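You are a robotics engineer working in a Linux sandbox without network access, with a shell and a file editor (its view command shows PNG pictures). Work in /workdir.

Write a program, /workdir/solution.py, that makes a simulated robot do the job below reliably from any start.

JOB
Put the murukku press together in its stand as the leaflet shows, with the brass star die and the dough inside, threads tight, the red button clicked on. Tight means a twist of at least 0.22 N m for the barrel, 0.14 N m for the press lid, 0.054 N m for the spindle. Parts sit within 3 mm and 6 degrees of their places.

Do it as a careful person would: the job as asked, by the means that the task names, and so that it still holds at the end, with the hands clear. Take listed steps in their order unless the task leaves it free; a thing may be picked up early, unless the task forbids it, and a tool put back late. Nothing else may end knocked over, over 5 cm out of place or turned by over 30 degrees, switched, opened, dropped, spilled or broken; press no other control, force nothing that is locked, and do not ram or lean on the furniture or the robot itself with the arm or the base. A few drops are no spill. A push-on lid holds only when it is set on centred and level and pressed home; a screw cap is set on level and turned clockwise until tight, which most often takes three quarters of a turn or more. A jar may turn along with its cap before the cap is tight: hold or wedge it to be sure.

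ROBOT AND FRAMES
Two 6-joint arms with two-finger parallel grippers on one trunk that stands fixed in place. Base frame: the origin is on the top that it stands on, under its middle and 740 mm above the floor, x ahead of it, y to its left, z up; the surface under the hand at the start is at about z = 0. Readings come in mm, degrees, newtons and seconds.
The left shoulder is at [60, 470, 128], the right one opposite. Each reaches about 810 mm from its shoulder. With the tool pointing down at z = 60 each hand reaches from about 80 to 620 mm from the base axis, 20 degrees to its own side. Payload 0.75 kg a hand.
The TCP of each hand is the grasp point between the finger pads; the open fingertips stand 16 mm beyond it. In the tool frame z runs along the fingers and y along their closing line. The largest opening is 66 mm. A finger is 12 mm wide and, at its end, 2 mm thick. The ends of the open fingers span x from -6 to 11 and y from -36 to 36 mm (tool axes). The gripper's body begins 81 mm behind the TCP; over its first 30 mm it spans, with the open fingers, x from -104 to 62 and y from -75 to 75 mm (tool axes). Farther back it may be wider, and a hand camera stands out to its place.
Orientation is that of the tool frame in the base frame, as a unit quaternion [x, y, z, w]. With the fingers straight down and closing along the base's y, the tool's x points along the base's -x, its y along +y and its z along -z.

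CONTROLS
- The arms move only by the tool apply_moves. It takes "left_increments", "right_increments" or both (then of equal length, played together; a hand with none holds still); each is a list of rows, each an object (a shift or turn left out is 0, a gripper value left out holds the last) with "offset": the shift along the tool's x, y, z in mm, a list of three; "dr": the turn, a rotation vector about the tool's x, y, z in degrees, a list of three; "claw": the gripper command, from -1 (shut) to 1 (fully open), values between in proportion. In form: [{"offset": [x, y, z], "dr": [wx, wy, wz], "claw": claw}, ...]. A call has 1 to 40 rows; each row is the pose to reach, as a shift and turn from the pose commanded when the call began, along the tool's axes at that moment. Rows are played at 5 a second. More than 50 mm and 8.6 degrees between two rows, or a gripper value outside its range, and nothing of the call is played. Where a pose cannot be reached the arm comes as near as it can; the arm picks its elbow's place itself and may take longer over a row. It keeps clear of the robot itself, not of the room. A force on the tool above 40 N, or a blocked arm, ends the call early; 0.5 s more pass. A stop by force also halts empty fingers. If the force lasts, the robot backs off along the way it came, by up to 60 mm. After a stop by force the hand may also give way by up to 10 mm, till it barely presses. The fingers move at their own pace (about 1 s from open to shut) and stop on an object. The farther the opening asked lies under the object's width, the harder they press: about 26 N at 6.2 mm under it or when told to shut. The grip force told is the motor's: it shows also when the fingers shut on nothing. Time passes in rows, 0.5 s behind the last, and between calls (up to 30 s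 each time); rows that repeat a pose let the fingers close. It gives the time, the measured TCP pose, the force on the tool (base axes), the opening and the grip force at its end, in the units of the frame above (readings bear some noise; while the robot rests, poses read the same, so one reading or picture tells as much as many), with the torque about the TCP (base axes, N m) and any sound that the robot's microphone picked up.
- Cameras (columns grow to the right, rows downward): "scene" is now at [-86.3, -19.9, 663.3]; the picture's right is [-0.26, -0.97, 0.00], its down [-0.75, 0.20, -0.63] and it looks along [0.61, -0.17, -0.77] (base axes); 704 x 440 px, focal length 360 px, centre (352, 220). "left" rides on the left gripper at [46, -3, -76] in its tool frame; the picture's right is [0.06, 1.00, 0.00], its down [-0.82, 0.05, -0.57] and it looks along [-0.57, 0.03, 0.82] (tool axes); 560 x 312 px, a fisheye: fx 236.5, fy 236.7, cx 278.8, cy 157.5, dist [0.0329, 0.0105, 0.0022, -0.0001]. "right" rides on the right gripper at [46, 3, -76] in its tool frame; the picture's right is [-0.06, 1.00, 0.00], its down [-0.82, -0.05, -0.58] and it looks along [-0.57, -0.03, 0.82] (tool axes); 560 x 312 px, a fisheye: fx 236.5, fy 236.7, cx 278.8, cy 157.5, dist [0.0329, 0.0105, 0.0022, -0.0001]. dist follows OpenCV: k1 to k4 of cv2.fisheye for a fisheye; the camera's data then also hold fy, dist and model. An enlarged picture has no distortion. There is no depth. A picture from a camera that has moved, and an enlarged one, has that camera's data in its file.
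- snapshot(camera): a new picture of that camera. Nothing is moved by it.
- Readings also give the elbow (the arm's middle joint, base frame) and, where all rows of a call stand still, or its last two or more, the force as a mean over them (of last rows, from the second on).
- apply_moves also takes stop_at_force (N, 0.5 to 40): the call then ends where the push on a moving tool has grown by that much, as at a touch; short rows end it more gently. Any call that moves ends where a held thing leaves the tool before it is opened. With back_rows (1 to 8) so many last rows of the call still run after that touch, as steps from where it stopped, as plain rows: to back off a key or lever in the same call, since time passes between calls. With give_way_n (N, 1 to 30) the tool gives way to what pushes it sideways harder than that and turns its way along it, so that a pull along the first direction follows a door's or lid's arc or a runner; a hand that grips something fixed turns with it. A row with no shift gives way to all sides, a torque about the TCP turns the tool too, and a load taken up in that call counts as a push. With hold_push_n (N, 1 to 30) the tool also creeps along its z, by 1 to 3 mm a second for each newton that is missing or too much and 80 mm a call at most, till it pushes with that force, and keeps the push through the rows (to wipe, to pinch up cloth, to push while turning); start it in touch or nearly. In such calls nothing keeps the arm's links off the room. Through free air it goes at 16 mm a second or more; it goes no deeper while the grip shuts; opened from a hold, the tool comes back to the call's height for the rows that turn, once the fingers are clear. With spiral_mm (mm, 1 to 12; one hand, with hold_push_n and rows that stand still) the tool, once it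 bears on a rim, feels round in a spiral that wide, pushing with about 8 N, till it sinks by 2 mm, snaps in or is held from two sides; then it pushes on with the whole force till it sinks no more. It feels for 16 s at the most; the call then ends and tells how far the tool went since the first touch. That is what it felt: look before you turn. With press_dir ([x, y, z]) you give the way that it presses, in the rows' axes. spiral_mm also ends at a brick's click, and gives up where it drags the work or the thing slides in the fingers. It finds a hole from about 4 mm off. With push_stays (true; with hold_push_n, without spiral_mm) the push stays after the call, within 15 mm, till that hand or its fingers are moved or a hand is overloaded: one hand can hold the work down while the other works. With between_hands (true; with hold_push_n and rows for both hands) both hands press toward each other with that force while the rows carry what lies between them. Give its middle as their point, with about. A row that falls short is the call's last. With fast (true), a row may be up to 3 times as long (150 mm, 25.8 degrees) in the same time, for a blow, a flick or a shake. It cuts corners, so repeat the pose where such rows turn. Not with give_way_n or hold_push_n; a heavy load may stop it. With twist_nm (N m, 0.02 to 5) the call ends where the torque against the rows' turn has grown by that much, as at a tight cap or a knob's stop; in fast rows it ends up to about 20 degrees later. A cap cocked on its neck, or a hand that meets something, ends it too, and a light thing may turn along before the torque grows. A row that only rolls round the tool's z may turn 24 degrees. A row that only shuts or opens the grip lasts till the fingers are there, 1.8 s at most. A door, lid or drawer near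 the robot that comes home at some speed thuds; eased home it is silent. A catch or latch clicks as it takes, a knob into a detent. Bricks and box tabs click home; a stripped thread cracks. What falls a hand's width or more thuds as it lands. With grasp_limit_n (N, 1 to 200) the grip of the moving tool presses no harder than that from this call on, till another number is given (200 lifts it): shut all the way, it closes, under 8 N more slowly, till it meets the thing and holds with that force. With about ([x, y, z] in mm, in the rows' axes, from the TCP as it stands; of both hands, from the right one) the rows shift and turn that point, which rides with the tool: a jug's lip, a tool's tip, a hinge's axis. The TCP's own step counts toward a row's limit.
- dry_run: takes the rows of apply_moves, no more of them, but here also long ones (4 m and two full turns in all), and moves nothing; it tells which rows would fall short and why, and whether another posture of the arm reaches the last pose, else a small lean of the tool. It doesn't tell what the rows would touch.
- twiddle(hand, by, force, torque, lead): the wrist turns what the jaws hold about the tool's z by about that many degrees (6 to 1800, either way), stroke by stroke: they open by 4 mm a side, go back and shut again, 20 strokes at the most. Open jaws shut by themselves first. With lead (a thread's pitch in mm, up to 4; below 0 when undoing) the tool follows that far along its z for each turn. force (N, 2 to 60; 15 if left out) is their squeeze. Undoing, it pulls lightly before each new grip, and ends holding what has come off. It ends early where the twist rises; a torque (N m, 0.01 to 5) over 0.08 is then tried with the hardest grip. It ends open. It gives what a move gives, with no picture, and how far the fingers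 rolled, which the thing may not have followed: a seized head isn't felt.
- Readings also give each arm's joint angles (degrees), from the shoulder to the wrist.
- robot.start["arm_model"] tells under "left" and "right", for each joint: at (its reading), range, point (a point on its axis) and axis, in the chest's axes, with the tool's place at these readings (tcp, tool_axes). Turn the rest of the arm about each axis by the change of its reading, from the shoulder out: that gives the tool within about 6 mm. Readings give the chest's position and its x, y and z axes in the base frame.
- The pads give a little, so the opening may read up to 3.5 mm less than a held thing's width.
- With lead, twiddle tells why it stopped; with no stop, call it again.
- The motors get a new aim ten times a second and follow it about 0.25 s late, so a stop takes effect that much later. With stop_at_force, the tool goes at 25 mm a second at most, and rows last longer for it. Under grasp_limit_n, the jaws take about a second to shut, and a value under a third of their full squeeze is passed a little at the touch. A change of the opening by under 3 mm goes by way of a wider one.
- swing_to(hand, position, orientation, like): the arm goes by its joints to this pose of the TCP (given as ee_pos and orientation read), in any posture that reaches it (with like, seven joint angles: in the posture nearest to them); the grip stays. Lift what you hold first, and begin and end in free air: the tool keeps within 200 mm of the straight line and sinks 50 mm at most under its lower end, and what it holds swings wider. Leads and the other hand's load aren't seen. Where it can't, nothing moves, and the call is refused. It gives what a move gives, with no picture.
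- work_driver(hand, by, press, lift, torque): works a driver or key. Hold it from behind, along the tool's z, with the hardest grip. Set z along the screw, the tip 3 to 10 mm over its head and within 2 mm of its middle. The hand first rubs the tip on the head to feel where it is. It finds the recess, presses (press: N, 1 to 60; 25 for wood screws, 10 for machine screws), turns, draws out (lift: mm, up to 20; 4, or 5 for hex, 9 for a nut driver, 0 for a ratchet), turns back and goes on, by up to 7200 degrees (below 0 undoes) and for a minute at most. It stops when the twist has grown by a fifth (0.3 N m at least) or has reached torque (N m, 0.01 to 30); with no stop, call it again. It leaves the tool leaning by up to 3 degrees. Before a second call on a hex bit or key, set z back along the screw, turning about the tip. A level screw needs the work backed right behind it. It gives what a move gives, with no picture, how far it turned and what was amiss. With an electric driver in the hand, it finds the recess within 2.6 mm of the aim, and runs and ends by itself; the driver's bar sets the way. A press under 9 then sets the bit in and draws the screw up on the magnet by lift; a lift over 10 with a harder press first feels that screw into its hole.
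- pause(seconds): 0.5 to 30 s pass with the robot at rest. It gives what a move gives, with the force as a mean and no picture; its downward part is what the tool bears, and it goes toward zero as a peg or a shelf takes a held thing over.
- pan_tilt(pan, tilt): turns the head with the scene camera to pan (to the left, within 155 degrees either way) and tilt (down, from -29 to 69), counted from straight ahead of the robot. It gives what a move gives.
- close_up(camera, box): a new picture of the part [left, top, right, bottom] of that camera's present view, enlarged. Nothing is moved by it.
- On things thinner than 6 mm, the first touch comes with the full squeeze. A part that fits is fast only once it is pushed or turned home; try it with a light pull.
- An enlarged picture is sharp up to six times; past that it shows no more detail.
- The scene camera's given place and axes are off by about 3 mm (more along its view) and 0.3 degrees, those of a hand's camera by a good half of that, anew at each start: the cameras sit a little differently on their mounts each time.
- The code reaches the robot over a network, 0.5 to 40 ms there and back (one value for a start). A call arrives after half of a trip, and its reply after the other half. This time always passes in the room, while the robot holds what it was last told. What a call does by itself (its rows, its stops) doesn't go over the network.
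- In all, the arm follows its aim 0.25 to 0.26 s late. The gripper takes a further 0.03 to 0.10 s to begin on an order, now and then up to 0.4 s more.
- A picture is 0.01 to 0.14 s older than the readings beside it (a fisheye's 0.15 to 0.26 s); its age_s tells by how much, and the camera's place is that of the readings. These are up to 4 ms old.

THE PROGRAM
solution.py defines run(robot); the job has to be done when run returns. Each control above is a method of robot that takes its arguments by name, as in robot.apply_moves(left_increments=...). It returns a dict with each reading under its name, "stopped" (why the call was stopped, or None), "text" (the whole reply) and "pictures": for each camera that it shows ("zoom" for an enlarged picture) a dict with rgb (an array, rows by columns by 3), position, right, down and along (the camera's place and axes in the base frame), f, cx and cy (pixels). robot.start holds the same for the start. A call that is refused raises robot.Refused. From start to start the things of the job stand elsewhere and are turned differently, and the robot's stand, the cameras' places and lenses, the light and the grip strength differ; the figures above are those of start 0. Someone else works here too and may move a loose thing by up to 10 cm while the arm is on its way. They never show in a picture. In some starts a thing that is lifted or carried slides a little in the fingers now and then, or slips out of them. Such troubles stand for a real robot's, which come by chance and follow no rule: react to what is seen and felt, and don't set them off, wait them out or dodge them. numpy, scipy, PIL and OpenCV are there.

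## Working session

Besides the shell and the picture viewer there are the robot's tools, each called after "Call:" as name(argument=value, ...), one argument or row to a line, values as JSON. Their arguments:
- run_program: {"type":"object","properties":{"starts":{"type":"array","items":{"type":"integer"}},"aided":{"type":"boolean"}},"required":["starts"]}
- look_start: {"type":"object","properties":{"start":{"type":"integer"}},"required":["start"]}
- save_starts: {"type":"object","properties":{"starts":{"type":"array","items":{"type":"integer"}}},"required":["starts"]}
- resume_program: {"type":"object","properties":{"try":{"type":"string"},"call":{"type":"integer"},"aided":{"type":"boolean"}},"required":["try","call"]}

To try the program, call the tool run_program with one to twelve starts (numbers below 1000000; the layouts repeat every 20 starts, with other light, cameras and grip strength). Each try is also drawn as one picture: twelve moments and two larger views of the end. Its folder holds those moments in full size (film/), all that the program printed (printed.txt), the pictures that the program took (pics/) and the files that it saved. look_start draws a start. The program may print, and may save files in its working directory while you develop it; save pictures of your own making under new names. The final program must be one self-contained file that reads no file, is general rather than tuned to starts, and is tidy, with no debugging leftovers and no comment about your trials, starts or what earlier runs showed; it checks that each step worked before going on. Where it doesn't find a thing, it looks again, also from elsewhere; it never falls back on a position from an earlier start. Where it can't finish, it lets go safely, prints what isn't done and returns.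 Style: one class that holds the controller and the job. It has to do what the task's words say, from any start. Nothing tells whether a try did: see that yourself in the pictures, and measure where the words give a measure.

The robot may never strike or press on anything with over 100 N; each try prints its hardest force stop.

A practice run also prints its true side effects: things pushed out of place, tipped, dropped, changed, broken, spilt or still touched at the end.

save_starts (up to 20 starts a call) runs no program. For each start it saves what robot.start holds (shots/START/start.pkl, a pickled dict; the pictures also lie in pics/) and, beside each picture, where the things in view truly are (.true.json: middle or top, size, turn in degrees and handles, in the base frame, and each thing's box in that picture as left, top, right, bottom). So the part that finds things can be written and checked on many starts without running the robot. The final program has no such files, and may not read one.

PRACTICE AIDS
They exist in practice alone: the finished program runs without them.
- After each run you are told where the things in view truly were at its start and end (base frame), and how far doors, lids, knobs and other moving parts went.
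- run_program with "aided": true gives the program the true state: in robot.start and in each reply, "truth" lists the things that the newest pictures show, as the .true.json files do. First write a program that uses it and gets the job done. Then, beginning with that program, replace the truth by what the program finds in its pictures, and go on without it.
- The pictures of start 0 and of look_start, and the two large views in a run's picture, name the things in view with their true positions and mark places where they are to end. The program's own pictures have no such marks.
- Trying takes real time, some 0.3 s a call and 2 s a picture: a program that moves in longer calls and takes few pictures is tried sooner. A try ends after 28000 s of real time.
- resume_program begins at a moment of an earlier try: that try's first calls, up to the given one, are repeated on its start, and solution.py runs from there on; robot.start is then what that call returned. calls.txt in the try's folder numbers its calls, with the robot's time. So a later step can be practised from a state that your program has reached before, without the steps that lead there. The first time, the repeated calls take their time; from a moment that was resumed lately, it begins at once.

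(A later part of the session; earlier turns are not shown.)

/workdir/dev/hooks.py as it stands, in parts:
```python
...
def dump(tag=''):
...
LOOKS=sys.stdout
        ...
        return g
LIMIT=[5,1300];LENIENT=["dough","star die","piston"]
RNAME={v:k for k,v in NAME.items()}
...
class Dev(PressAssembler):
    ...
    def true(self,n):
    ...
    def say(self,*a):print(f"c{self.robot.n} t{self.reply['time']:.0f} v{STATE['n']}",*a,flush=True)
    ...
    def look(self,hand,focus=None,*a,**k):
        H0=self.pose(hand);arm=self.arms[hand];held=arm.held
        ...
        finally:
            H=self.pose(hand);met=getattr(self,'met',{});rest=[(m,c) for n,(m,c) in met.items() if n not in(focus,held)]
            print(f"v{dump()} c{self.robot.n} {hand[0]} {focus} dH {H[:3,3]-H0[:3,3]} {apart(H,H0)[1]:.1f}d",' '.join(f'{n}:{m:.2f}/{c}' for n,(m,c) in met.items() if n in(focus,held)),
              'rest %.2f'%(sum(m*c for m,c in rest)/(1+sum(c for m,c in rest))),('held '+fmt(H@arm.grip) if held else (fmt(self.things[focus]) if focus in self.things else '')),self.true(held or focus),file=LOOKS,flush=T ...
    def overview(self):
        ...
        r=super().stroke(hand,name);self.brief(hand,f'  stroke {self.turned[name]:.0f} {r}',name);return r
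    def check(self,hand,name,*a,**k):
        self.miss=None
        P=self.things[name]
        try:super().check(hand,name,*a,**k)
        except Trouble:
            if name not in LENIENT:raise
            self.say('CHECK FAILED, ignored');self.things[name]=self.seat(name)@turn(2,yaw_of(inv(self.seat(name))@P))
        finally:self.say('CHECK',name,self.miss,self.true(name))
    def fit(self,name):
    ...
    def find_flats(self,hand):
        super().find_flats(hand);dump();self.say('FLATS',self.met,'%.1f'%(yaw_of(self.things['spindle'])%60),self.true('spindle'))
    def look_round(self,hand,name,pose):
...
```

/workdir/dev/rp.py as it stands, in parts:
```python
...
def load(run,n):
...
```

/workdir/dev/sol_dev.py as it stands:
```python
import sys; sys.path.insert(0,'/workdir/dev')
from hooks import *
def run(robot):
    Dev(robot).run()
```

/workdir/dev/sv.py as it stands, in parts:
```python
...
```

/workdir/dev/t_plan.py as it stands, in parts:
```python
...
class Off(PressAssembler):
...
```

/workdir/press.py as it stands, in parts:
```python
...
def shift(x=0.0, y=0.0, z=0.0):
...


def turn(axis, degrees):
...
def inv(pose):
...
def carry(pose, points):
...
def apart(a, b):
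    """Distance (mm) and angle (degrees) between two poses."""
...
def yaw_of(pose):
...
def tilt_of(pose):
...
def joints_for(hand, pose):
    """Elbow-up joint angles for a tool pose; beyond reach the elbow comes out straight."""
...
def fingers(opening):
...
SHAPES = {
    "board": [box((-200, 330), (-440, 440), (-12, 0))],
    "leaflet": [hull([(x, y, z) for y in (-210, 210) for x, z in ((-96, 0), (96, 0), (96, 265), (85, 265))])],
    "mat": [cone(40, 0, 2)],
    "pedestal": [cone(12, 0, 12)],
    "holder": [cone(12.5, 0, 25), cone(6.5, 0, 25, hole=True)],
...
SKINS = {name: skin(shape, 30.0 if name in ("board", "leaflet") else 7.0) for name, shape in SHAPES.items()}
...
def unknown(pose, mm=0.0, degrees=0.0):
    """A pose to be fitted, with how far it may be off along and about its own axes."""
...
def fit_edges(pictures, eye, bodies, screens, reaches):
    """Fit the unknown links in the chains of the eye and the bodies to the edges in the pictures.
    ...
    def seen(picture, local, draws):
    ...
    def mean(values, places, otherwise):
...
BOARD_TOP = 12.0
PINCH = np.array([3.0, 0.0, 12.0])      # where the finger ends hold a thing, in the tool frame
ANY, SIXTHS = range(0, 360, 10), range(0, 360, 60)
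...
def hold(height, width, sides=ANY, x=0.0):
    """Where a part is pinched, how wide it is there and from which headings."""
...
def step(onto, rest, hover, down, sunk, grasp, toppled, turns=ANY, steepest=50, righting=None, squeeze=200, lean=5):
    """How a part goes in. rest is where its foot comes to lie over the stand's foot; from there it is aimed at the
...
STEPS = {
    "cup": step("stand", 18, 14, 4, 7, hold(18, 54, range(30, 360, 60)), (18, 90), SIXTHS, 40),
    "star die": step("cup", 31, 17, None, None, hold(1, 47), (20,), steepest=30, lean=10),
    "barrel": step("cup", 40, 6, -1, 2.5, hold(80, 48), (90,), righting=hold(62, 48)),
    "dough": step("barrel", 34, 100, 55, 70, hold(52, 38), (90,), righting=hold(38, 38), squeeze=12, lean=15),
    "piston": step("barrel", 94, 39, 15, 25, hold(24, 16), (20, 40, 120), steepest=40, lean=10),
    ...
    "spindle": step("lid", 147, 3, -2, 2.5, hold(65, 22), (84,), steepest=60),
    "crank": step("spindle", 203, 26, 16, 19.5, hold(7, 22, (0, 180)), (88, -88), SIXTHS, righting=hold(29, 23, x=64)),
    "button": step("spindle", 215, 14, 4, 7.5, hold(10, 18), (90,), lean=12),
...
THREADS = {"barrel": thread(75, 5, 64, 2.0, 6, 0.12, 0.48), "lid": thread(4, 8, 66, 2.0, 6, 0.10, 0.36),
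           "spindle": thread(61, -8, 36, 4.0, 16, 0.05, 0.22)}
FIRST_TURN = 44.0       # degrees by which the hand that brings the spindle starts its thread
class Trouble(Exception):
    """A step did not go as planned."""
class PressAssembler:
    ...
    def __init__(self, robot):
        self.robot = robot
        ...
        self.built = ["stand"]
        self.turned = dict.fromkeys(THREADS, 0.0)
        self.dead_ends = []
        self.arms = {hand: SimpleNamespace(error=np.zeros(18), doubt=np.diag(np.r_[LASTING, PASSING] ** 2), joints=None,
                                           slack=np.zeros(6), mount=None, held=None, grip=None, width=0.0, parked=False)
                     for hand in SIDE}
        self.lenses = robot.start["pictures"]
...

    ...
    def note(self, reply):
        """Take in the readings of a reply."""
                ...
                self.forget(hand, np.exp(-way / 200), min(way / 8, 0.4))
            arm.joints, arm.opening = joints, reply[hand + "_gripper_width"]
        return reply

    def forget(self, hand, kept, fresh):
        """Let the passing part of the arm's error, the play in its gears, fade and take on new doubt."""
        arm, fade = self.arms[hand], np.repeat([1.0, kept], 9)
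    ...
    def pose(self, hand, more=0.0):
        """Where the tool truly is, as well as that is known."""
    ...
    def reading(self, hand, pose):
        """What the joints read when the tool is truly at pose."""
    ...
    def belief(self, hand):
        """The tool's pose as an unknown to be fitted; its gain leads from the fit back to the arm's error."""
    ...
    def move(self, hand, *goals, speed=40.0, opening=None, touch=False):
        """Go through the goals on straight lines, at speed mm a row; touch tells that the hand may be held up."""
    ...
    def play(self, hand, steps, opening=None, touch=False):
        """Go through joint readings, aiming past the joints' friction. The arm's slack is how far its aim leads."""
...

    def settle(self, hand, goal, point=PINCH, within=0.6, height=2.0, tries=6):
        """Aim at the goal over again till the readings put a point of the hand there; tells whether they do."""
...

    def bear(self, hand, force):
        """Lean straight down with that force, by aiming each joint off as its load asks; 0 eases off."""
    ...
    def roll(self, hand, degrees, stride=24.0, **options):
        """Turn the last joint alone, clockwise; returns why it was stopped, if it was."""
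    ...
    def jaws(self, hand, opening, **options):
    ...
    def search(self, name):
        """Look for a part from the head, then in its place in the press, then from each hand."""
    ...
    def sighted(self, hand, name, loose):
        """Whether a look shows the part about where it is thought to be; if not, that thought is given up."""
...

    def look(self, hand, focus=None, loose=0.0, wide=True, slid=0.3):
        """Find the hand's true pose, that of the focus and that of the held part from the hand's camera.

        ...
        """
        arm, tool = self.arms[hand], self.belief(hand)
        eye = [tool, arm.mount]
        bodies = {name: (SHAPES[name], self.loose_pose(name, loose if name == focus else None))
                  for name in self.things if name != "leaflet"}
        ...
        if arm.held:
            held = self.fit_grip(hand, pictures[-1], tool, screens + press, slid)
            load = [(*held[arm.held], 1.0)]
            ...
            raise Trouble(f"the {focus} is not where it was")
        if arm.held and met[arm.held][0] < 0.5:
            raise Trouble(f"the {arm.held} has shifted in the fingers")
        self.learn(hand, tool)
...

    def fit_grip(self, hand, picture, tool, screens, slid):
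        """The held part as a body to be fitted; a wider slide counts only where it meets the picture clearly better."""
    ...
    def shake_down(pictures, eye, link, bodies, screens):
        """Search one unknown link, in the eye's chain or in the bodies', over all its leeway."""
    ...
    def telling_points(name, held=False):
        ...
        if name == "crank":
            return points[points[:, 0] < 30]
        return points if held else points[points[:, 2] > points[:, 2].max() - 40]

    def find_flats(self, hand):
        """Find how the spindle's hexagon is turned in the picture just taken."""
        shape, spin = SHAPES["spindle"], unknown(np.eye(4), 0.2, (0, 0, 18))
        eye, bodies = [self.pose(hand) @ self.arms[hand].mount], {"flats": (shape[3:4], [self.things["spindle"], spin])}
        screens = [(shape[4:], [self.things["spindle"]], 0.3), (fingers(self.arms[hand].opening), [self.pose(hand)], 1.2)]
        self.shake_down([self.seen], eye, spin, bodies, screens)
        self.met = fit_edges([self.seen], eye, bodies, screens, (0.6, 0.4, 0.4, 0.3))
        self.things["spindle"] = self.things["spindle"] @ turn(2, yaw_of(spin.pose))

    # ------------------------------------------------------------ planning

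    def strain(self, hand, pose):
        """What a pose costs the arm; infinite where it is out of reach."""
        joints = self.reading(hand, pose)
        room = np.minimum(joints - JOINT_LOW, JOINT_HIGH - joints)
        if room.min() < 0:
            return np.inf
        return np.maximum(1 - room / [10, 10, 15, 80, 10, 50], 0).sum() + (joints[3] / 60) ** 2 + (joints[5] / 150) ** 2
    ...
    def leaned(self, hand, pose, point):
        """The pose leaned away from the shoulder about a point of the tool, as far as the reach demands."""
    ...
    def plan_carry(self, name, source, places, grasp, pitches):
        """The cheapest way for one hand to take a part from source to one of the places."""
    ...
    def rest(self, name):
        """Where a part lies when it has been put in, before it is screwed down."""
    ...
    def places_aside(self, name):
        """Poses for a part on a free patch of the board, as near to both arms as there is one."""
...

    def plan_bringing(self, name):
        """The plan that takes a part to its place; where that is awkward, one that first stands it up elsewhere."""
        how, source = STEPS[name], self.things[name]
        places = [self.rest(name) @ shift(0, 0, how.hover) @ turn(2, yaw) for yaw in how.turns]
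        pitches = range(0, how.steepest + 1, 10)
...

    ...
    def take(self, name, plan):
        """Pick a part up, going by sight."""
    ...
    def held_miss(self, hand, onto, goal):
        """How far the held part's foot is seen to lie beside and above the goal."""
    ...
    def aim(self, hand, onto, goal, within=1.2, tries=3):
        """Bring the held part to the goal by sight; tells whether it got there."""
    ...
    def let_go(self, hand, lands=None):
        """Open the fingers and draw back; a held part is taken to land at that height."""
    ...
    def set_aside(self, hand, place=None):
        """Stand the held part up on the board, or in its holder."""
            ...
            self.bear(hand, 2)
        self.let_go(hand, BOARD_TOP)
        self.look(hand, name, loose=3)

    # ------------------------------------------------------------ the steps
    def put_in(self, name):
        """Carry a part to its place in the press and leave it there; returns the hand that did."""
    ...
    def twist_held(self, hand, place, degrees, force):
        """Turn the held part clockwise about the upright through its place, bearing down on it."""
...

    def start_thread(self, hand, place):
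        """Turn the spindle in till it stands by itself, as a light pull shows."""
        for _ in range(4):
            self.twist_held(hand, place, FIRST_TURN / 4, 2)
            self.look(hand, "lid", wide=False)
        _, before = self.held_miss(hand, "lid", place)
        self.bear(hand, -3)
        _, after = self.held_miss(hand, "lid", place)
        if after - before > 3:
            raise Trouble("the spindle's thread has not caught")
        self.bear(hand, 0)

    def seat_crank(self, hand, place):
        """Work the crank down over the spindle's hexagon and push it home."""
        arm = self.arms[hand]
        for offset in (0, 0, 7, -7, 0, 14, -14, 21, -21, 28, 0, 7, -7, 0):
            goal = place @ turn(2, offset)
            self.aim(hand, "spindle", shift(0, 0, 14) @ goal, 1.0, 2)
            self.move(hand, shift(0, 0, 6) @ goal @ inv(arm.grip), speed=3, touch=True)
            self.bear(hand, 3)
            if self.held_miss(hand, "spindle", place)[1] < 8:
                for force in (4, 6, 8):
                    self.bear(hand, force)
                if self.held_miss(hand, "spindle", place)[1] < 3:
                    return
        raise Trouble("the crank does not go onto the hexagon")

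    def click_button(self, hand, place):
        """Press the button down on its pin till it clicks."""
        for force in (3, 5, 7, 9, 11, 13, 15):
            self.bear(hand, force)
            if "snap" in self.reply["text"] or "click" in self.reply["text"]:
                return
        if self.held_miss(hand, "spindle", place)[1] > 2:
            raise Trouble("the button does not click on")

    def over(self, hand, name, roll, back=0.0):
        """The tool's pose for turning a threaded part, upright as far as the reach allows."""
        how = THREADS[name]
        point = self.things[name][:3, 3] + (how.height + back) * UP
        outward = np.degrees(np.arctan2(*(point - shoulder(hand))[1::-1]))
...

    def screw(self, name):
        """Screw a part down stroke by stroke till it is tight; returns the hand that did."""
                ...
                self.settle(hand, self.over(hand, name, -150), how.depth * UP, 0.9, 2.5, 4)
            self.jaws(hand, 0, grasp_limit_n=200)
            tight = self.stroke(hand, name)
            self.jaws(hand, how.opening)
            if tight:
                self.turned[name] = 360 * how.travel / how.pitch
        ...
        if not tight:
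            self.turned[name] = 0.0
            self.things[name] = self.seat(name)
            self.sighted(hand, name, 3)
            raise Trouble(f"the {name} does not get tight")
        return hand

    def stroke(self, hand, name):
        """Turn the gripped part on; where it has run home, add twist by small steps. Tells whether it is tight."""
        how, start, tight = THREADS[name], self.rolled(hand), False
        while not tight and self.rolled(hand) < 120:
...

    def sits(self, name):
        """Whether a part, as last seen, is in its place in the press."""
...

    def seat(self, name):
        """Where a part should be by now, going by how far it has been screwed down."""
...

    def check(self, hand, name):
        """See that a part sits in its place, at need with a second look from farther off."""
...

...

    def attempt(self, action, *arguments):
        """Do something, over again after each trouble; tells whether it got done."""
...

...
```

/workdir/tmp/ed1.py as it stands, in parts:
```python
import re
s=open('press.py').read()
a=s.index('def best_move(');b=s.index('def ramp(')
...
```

View /workdir/tmp/a.png

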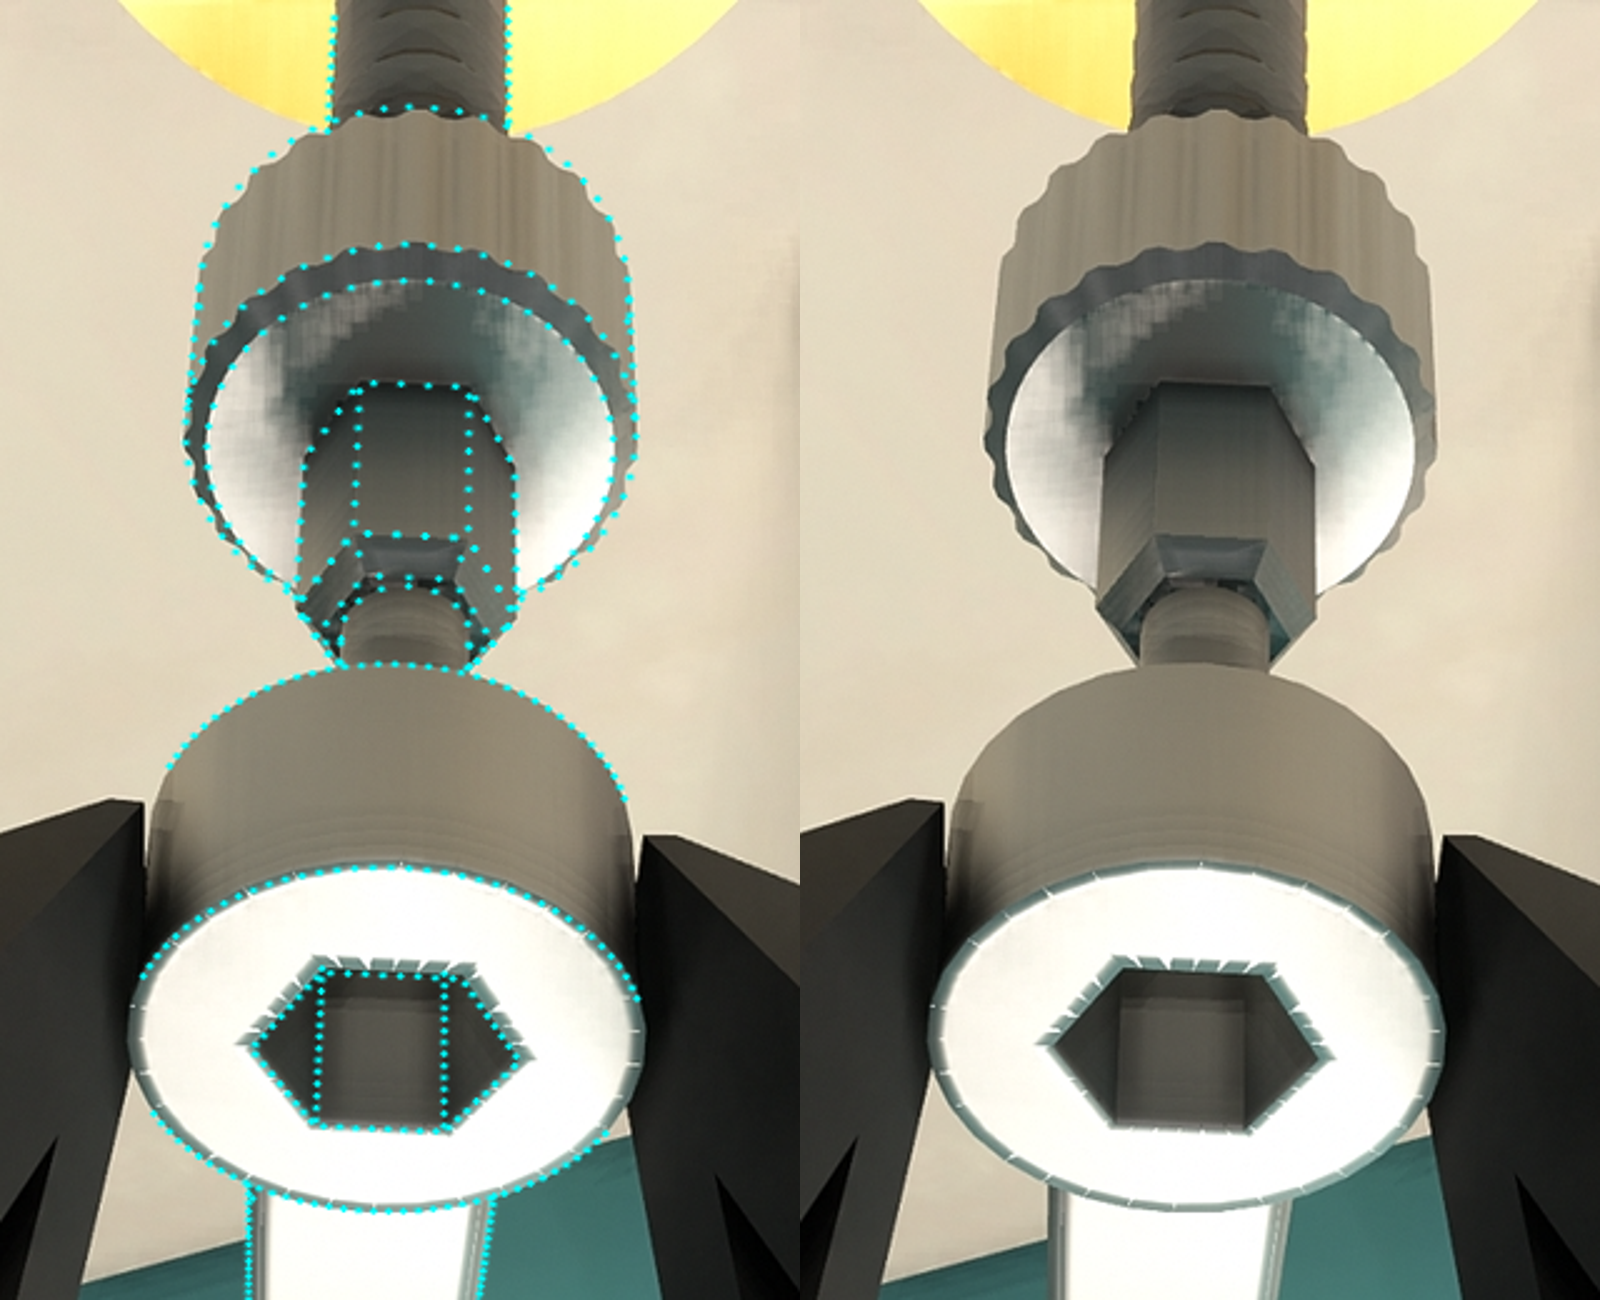

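```bash
cd /workdir
grep -h -o "heard.*" runs/022*/replies.txt | sort | uniq -c; cat > tmp/ed2.py <<'EOF'
s=open('press.py').read()
def rep(a,b,n=1):
    global s
    assert s.count(a)==n,(s.count(a),a)
    s=s.replace(a,b)
def block(start,end,new):
    global s
    a=s.index(start);b=s.index(end,a);s=s[:a]+new+s[b:]
rep('''        self.turned = dict.fromkeys(THREADS, 0.0)
        self.dead_ends = []
''','''        self.turned = dict.fromkeys(THREADS, 0.0)
        self.fast = set()           # parts that may be joined to the press, and must not be pulled
        self.guessed = False        # whether the barrel has lain on its side, so that its foot is a guess
        self.dead_ends = []
''')
rep('''            arm.joints, arm.opening = joints, reply[hand + "_gripper_width"]
        return reply
''','''            arm.joints, arm.opening = joints, reply[hand + "_gripper_width"]
            if arm.held == "button" and any(sound in reply["text"] for sound in ("snap", "click")):
                self.fast.add("button")
        return reply
''')
rep('''    def settle(self, hand, goal''','''    def calm(self, hand):
        """Wait till the arm is at rest, since a picture is older than the readings beside it."""
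        for _ in range(6):
            before = self.pose(hand)
            self.note(self.robot.pause(seconds=0.5))
            if apart(before, self.pose(hand))[0] < 0.5:
                break

    def settle(self, hand, goal''')
rep('wide=True, slid=0.3):','wide=True, slid=0.6):')
rep('''        arm, tool = self.arms[hand], self.belief(hand)
        eye = [tool, arm.mount]
''','''        self.calm(hand)
        arm, tool = self.arms[hand], self.belief(hand)
        eye = [tool, arm.mount]
''')
rep('self.fit_grip(hand, pictures[-1], tool,','self.fit_grip(hand, pictures[-1], tool,')
rep('''        if arm.held and met[arm.held][0] < 0.5:
''','''        if focus in self.built and met[focus][0] < 0.4 and met[focus][1] > 100:
            raise Trouble(f"the {focus} is not seen in its place")
        if arm.held and met[arm.held][0] < 0.5:
''')
rep('''            return points[points[:, 0] < 30]
''','''            return points[points[:, 0] < 30] if held else points
''')
block('    def find_flats(','    # ------------------------------------------------------------ planning','''    def find_flats(self, hand):
        """Find how the spindle's hexagon is turned, in the picture just taken or else from another side."""
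        for _ in range(4):
            shape, spin = SHAPES["spindle"], unknown(np.eye(4), 0.2, (0, 0, 18))
            spindle, tool = self.things["spindle"], self.pose(hand)
            eye, bodies = [tool @ self.arms[hand].mount], {"flats": (shape[3:5], [spindle, spin])}
            screens = [(shape[5:], [spindle], 0.3), (fingers(self.arms[hand].opening), [tool], 1.2)]
            self.shake_down([self.seen], eye, spin, bodies, screens)
            self.met = fit_edges([self.seen], eye, bodies, screens, (0.6, 0.4, 0.4, 0.3))
            if self.met["flats"][0] > 0.8:
                self.things["spindle"] = spindle @ turn(2, yaw_of(spin.pose))
                return
            self.roll(hand, 25)
            self.look(hand, "spindle")
        raise Trouble("the spindle's hexagon is not seen")

''')
rep('''"crank": step("spindle", 203, 26, 16, 19.5, hold(7, 22, (0, 180)), (88, -88), SIXTHS, righting=hold(29, 23, x=64)),''',
    '''"crank": step("spindle", 203, 26, 16, 19.5, hold(7, 22, [0]), (88, -88), SIXTHS, 30, hold(29, 23, x=64), lean=12),''')
rep('''        how, source = STEPS[name], self.things[name]
        places =''','''        if name == "barrel" and tilt_of(self.things[name]) > 45:
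            self.things[name], self.guessed = self.foot_inward(self.things[name]), True
        how, source = STEPS[name], self.things[name]
        places =''')
rep('''    def plan_bringing(self, name):''','''    def foot_inward(self, pose):
        """The barrel's ends look alike; when it lies, the one that is nearer to the stand is tried as its foot."""
        return min(pose, pose @ shift(0, 0, 95) @ turn(0, 180), key=lambda one: apart(one, self.things["stand"])[0])

    def plan_bringing(self, name):''')
rep('''        self.let_go(hand, BOARD_TOP)
        self.look(hand, name, loose=3)
''','''        self.let_go(hand, BOARD_TOP if name == "spindle" else place[2, 3])
        self.look(hand, name, loose=3)

    def turn_barrel_over(self):
        """Take the barrel out and lay it down with its top toward the stand, so that this end is tried next."""
        lying = [place @ shift(0, 47.5, 24) @ turn(0, 90) for place in self.places_aside("barrel")[::2]]
        places = [place @ turn(2, spin) for place in lying for spin in ANY
                  if (place - self.things["stand"])[:3, 3] @ place[:3, 2] < -80]
        plan = self.plan_carry("barrel", self.things["barrel"], places, STEPS["barrel"].righting, range(-60, 61, 10))
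        if plan.cost == np.inf:
            raise Trouble("there is no way to turn the barrel over")
        self.take("barrel", plan)
        self.set_aside(plan.hand, plan.place)
''')
block('    def start_thread(','    def over(','''    def start_thread(self, hand, place):
        """Turn the spindle in till it stands by itself: a light pull must not draw it off the lid."""
        self.fast.add("spindle")
        for _ in range(4):
            self.twist_held(hand, place, FIRST_TURN / 4, 2)
            self.look(hand, "lid", wide=False)
        before = (self.pose(hand) @ self.arms[hand].grip - place)[2, 3]
        self.bear(hand, -2)
        if self.held_miss(hand, "lid", place)[1] > before + 3 and self.met["lid"][0] > 0.75:
            self.fast.remove("spindle")
            raise Trouble("the spindle's thread has not caught")
        self.bear(hand, 2)

    def seat_crank(self, hand, place):
        """Let the crank sink slowly onto the spindle's hexagon, circling and rocking a little, and push it home."""
        arm = self.arms[hand]
        for tried in range(16):
            self.aim(hand, "spindle", shift(0, 0, 15) @ place, 1.0, 2)
            radius, rock = 0.7 + 0.2 * (tried % 4), 3 + 2 * (tried // 4)
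            goals = [shift(radius * np.cos(k), radius * np.sin(k), 14 - k / 6) @ place @ turn(2, rock * np.sin(0.37 * k))
                     for k in range(36)]
            self.play(hand, [self.reading(hand, goal @ inv(arm.grip)) for goal in goals], touch=True)
            self.bear(hand, 2)
            beside, above = self.held_miss(hand, "spindle", place)
            if beside < 3 and above < 9.5:
                self.move(hand, place @ inv(arm.grip), speed=3, touch=True)
                for force in (3, 5, 7):
                    self.bear(hand, force)
                    if self.held_miss(hand, "spindle", place)[1] < 2:
                        return
        raise Trouble("the crank does not go onto the hexagon")

    def click_button(self, hand, place):
        """Press the button down on its pin till it clicks."""
        for force in (3, 5, 7, 9, 11, 13, 15):
            if "button" in self.fast:
                return
            self.bear(hand, force)
        if self.held_miss(hand, "spindle", place)[1] > 1.5:
            raise Trouble("the button does not click on")

''')
rep('''            self.jaws(hand, 0, grasp_limit_n=200)
            tight = self.stroke(hand, name)
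''','''            self.jaws(hand, 0, grasp_limit_n=200)
            self.fast.add(name)
            tight = self.stroke(hand, name)
''')
rep('''            self.turned[name] = 0.0
            self.things[name] = self.seat(name)
            self.sighted(hand, name, 3)
            raise''','''            self.turned[name] = 0.0
            self.things[name] = self.seat(name) @ shift(0, 0, -how.travel / 2)
            if self.sighted(hand, name, 4):
                sunk = -self.miss(name)[2]
                if sunk < 2 or (name == "barrel" and self.guessed):
                    self.fast.discard(name)
                else:
                    self.turned[name] = 360 * sunk / how.pitch
            raise''')
block('    def sits(','    def seat(','''    def miss(self, name):
        """How far the middle of a part, as last seen, lies off its place in the press."""
        middle = SKINS[name].mean(0) * [0, 0, 1]
        return carry(self.things[name], middle) - carry(self.seat(name), middle)

    def sits(self, name):
        miss = self.miss(name)
        return np.hypot(*miss[:2]) < 3.5 and -8 < miss[2] < 3.5 and tilt_of(self.things[name]) < STEPS[name].lean

''')
block('    def check(','    def attempt(','''    def seated(self, name):
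        """The pose of a part in its place, turned as it was last seen."""
        return self.seat(name) @ turn(2, yaw_of(inv(self.seat(name)) @ self.things[name]))

    def check(self, hand, name):
        """See that a part sits in its place, at need with a second look from farther off."""
        expected = self.seated(name)
        for again in (False, True):
            self.things[name] = expected
            if again:
                self.move(hand, self.leaned(hand, shift(0, 0, 25) @ self.pose(hand) @ shift(-20), PINCH), speed=12)
            if self.sighted(hand, name, 2) and self.sits(name):
                return
        raise Trouble(f"the {name} does not sit right")

    def fit(self, name):
        """Do the leaflet's step for one part."""
        if name not in self.things:
            self.search(name)
        if np.hypot(*self.miss(name)[:2]) > 25:
            self.fast.discard(name)
            self.turned[name] = 0.0
        if name not in self.fast and not self.sits(name):
            self.check(self.put_in(name), name)
        if name == "barrel" and self.guessed and name not in self.fast and self.miss(name)[2] < -3.5:
            self.turn_barrel_over()
            raise Trouble("the barrel was upside down")
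        if name in THREADS:
            hand = self.screw(name)
            self.check(hand, name)
        self.things[name] = self.seated(name)
        if name == "spindle":
            self.find_flats(hand)
        self.built.append(name)

    def recover(self):
        """After a trouble, put down what is still held and get the hands clear."""
        for hand, arm in self.arms.items():
            if arm.held in self.fast:
                self.let_go(hand)
            elif arm.held and arm.opening > arm.width - 4:
                self.move(hand, self.leaned(hand, shift(0, 0, 30) @ self.pose(hand), PINCH), speed=10)
                self.set_aside(hand)
            elif not arm.parked:
                arm.held = None
                self.let_go(hand)

''')
rep('''        self.turned = dict.fromkeys(THREADS, 0.0)''','''        self.turned = dict.fromkeys(STEPS, 0.0)''')
open('press.py','w').write(s)
EOF
python3 tmp/ed2.py && cat > tmp/t_turn.py <<'EOF'
import sys; sys.path.insert(0,'/workdir/dev')
from t_plan import *
for i in (11,0,13,14):
    s=Off(pickle.load(open(f'/workdir/tmp/things{i}.pkl','rb')));s.guessed=False
    for n in('cup','star die'):s.things[n]=s.rest(n);s.built.append(n)
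    print(i,'barrel',fmt(s.things['barrel']),s.things['barrel'][:3,2])
    s.things['barrel']=s.rest('barrel')@shift(0,0,-6)
    plans=[]
    s.take=lambda n,p:plans.append(p);s.set_aside=lambda *a:None
    t=time.time();s.turn_barrel_over();p=plans[0]
    print(p.cost,p.hand,180-tilt_of(p.grip),p.place[:3,3],p.place[:3,2],joints_for(p.hand,p.place@inv(p.grip)),time.time()-t)
    s.things['barrel']=p.place
    for k in range(3):
        q,d=s.plan_bringing('barrel');print('  ',d,q.cost,q.hand,180-tilt_of(q.grip),s.things['barrel'][:3,2])
        if d:break
        s.things['barrel']=q.place
EOF
python3 tmp/t_turn.py; cd dev && cd .. && python3 dev/t_plan.py
```

```text
      3 heard: snap
      1 heard: thud
11 barrel [91.2 241.0 25.9] tilt 57.1,-4.8 yaw 82 [ 1.  -0.1 -0. ]
4.367056570216506 right 50.0 [522.7 -51.2  36. ] [-1.   0.2  0. ] [ 59.7  42.7  69.2 -43.8  60.5 -90.5] 12.441150903701782
   False 16.44002767612634 right 59.999999999999986 [ 1.  -0.2  0. ]
   True 2.623583210719012 right 30.0 [0. 0. 1.]
0 barrel [352.1 219.0 11.5] tilt 0.0,-0.0 yaw 2 [ 0. -0.  1.]
4.857179416297651 right 50.0 [193.   52.2  36. ] [ 0.9 -0.5  0. ] [53.3 33.1 89.3 52.7 57.2 46.1] 12.939428806304932
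   True 5.411055289997943 right 50.0 [-0.9  0.5 -0. ]
13 barrel [259.2 227.0 11.5] tilt -0.0,0.0 yaw 0 [-0.  0.  1.]
4.780212140049613 right 50.0 [137.9 -24.1  36. ] [ 1.  -0.2  0. ] [54.8 32.7 88.3 41.3 75.1 44.3] 15.782776594161987
   True 4.204817773014617 right 40.0 [-1.   0.2  0. ]
14 barrel [274.7 85.8 11.5] tilt 0.0,0.0 yaw 3 [0. 0. 1.]
4.434194031757121 left 50.0 [248.3 125.1  36. ] [-0.3 -0.9  0. ] [ 79.9  44.2  66.8 -26.5 100.7 -24. ] 9.616418600082397
   True 6.129139788035886 left 50.0 [ 0.3  0.9 -0. ]
0 |cup l3.8 p10 |sta l3.0 p10 |bar l1.9 p10 |dou r2.0 p30 |pis l3.0 p10 |lid r3.7 p20 |spi r2.3 p30 |cra r6.5 p50 RELAY |cra l2.9 p20 |but l2.2 p20 13s
1 |cup l3.9 p10 |sta l2.9 p10 |bar l1.9 p10 |dou l1.2 p10 |pis l2.9 p20 |lid l3.4 p20 |spi r3.9 p40 |cra r1.2 p10 RELAY |cra l1.8 p20 |but r4.6 p40 16s
2 |cup l3.7 p10 |sta l2.9 p10 |bar l1.9 p10 |dou r3.9 p40 |pis l2.7 p10 |lid l3.4 p20 |spi r3.9 p40 |cra r1.2 p10 RELAY |cra l3.2 p20 |but r5.3 p40 14s
3 |cup l3.9 p20 |sta l3.0 p0 |bar l1.9 p10 |dou r2.9 p40 |pis l2.5 p10 |lid r5.2 p30 |spi r4.0 p40 |cra l2.3 p30 |but r5.1 p40 7s
4 |cup l3.7 p10 |sta l2.9 p10 |bar l1.9 p10 |dou l1.2 p10 |pis l2.5 p10 |lid r5.2 p30 |spi r3.9 p40 |cra r1.2 p10 RELAY |cra l1.8 p20 |button NONE 14s
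5 |cup l3.8 p10 |sta l2.9 p10 |bar l1.9 p10 |dou l1.4 p20 |pis r4.4 p30 |lid l4.1 p30 |spi r3.9 p40 |cra r1.4 p10 RELAY |cra l2.7 p20 |but l1.8 p20 10s
6 |cup l3.8 p10 |sta l2.9 p10 |bar l1.9 p10 |dou r1.9 p30 |pis l2.8 p10 |lid l3.3 p10 |spi r2.2 p30 |cra r1.2 p10 RELAY |cra l3.1 p30 |but l2.2 p30 16s
7 |cup l3.8 p10 |sta l2.9 p10 |bar l1.9 p10 |dou l1.2 p10 |pis r5.0 p30 |lid l3.2 p10 |spi r3.9 p40 |cra r1.2 p10 RELAY |cra l2.3 p20 |but l1.8 p20 15s
8 |cup l3.8 p10 |sta l2.9 p10 |bar l1.9 p10 |dou r2.1 p30 |pis r3.4 p20 |lid r3.9 p20 |spi r2.2 p30 |cra r1.7 p20 RELAY |cra l4.0 p20 |but l2.2 p30 9s
9 |cup l3.7 p10 |sta l2.9 p10 |bar l1.9 p10 |dou r3.5 p40 |pis l2.9 p20 |lid l4.2 p30 |spi r3.9 p40 |cra r1.6 p20 RELAY |cra l3.1 p20 |but l1.8 p20 10s
10 |cup l3.8 p10 |sta l2.9 p10 |bar l1.9 p10 |dou l1.2 p10 |pis r5.0 p30 |lid l4.1 p30 |spi r3.9 p40 |cra r1.3 p10 RELAY |cra l3.2 p20 |but l1.8 p20 13s
11 |cup l3.8 p10 |sta l2.9 p10 |bar l6.0 p50 |dou l1.2 p10 |pis r4.4 p30 |lid l3.4 p20 |spi r3.8 p40 |cra r1.3 p10 RELAY |cra l3.2 p20 |but l3.1 p20 14s
13 |cup r3.8 p10 |sta l2.9 p10 |bar l1.9 p10 |dou r1.3 p20 |pis r3.3 p20 |lid l3.1 p10 |spi r2.2 p30 |cra r1.2 p10 RELAY |cra l2.0 p20 |but r3.1 p30 15s
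14 |cup l3.7 p10 |sta l2.9 p10 |bar l2.1 p20 |dou r1.4 p20 |pis r3.5 p20 |lid r3.4 p20 |spi r1.7 p20 |cra r2.9 p30 |but r2.8 p30 5s
16 |cup l3.8 p10 |sta l2.9 p10 |bar l1.9 p10 |dou r1.5 p20 |pis r2.8 p20 |lid l3.1 p10 |spi r2.2 p30 |cra r4.2 p30 |but r2.2 p30 8s
17 |cup l3.8 p10 |sta l2.9 p10 |bar l1.9 p10 |dou l1.5 p20 |pis l2.9 p20 |lid r4.7 p30 |spi r3.9 p40 |cra r1.2 p10 RELAY |cra l2.4 p20 |but r5.4 p40 13s
18 |cup l3.7 p10 |sta l2.9 p10 |bar l1.9 p10 |dou l1.2 p10 |pis r4.9 p30 |lid l3.3 p10 |spi r3.9 p40 |cra r1.2 p10 RELAY |cra l2.2 p20 |but l2.2 p20 9s
19 |cup l3.8 p10 |sta l2.9 p10 |bar l1.9 p10 |dou l2.1 p30 |pis l3.7 p30 |lid r4.6 p30 |spi r4.0 p40 |cra r1.2 p10 RELAY |cra l2.3 p20 |but l1.8 p20 11s
```

```bash
cd /workdir && head -c 700 runs/022_start11/log.txt; echo; grep -n "PLAN barrel\|CHECK barrel" runs/022_start11/log.txt | cut -c1-200; grep "barrel" runs/022_start11/looks.txt | head -3 | cut -c1-220
python3 - <<'EOF'
s=open('/workdir/dev/hooks.py').read()
a=s.index('    def check(self');b=s.index('    def fit(self')
s=s[:a]+'''    def check(self,hand,name,*a,**k):
        try:super().check(hand,name,*a,**k)
        finally:self.say('CHECK',name,(self.miss(name),round(tilt_of(self.things[name]),1)) if name in self.things else None,self.true(name))
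    def calm(self,hand):
        P=self.pose(hand);n=self.robot.n;super().calm(hand);self.calmed=f'calm{self.robot.n-n}:{apart(P,self.pose(hand))[0]:.1f}';self.H0=self.pose(hand)
    def aim(self,hand,onto,goal,*a,**k):
        print('   aim',file=LOOKS);return super().aim(hand,onto,goal,*a,**k)
'''+s[b:]
s=s.replace("H=self.pose(hand);met=getattr","H0=self.H0;H=self.pose(hand);met=getattr").replace("self.true(held or focus),file=LOOKS","self.true(held or focus),self.calmed,file=LOOKS")
s=s.replace("LIMIT=[5,1300]","LIMIT=[6,1900]")
s=s.replace("        super().find_flats(hand);dump();self.say('FLATS',self.met,'%.1f'%(yaw_of(self.things['spindle'])%60),self.true('spindle'))","        try:super().find_flats(hand)\n        finally:dump();self.say('FLATS',self.met,'%.1f'%(yaw_of(self.things['spindle'])%60),self.true('spindle'))")
open('/workdir/dev/hooks.py','w').write(s)
EOF
cp dev/sol_dev.py solution.py; python3 -c "
import sys; sys.path.insert(0,'/workdir/dev')
import hooks"; python3 -m pyflakes press.py 2>&1 | head
```

```text
c12 t15 v1 survey cpu 11 stand [396.1 77.8 12.0] tilt -0.0,-0.0 yaw 30 T[395.0, 80.0] z[12.0, 40.0] y-90 t0 | cup [201. 290.  12.] | star die [426. 327.  24.] | barrel [91.2 241.1 25.9] tilt 57.1,-5.0 yaw 82 | dough [252.  91.  10.] | piston [ 481. -336.   12.] | lid [299. -92.  14.] | spindle [ 417. -173.   12.] | crank [ 282. -308.   12.] | button [381. -23.  12.]
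c14 t15 v3 PLAN cup direct 3.84 left [ 49.  29.  79.   2.  63. -12.] pitch 10
c25 t43 v7 took F[1.3, 0.9, -5.4] Mz-0.08 w53.4 [201.2 293.1 45.1] tilt -0.4,0.3 yaw 38  cup:T[200.0, 295.0] z[45.0, 69.0] y-21 t0
c40 t60 v11 fed F[1.8, -1.3, 1.1] Mz0.09 w53.4 [396.6 77.2 31.5] tilt -0.2,-0.2 yaw 30  cup:T[395.0, 80.0] z[32.0, 58.0] y
9:c78 t105 v22 PLAN barrel direct 6.29 left [ 41.   9. 109.  55.  27. -72.] pitch 50
12:c125 t166 v36 CHECK barrel (array([ 0.3, -0.2, -8. ]), np.float64(2.0846017704132747)) T[395.0, 79.0] z[46.0, 141.0] y7 t180
16:c127 t171 v36 PLAN barrel direct 1.90 left [49. 26. 69.  0. 75. -1.] pitch 10
19:c156 t209 v45 CHECK barrel (array([-0.9,  0.9, -8. ]), np.float64(2.4945620305071765)) T[395.0, 80.0] z[46.0, 141.0] y-3 t180
23:c158 t214 v45 PLAN barrel direct 1.89 left [49. 26. 69.  0. 75. -1.] pitch 10
26:c193 t255 v56 CHECK barrel (array([-1.6,  1.1, -8.4]), np.float64(1.7622280492369937)) T[394.0, 80.0] z[46.0, 141.0] y-2 t180
30:c195 t260 v56 PLAN barrel direct 1.89 left [49. 26. 69.  0. 75. -1.] pitch 10
33:c242 t318 v72 CHECK barrel (array([-0.6,  1.2, -7.9]), np.float64(1.2986287041257853)) T[395.0, 80.0] z[46.0, 141.0] y-4 t180
37:c244 t323 v72 PLAN barrel direct 1.89 left [49. 26. 69.  0. 75. -1.] pitch 10
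40:c273 t363 v81 CHECK barrel (array([-1.5,  1.3, -6.3]), np.float64(0.88547364574192)) T[394.0, 80.0] z[46.0, 141.0] y-4 t180
44:c275 t367 v81 PLAN barrel direct 1.89 left [49. 26. 69.  0. 75. -1.] pitch 10
47:c331 t432 v98 CHECK barrel (array([-1. ,  1. , -8.5]), np.float64(2.356854335188313)) T[394.0, 79.0] z[46.0, 141.0] y-6 t180
v23 c81 l barrel dH [ 0.3 -0.5  0. ] 0.3d barrel:0.83/908 rest 0.99 [91.4 238.8 25.3] tilt 57.2,-2.3 yaw 85 T[138.0, 240.0] z[-5.0, 53.0] y88 t90
v24 c83 l barrel dH [ 0.4 -0.5  0.2] 0.1d barrel:0.91/782 rest 0.00 [91.0 238.7 24.9] tilt 57.3,-1.9 yaw 85 T[138.0, 240.0] z[-5.0, 53.0] y88 t90
v25 c85 l barrel dH [ 0.4 -0.7  0.3] 0.2d barrel:0.95/746 rest 0.00 [91.0 238.7 24.9] tilt 57.3,-1.9 yaw 85 T[138.0, 240.0] z[-5.0, 53.0] y88 t90
python3.13: No module named pyflakes
```

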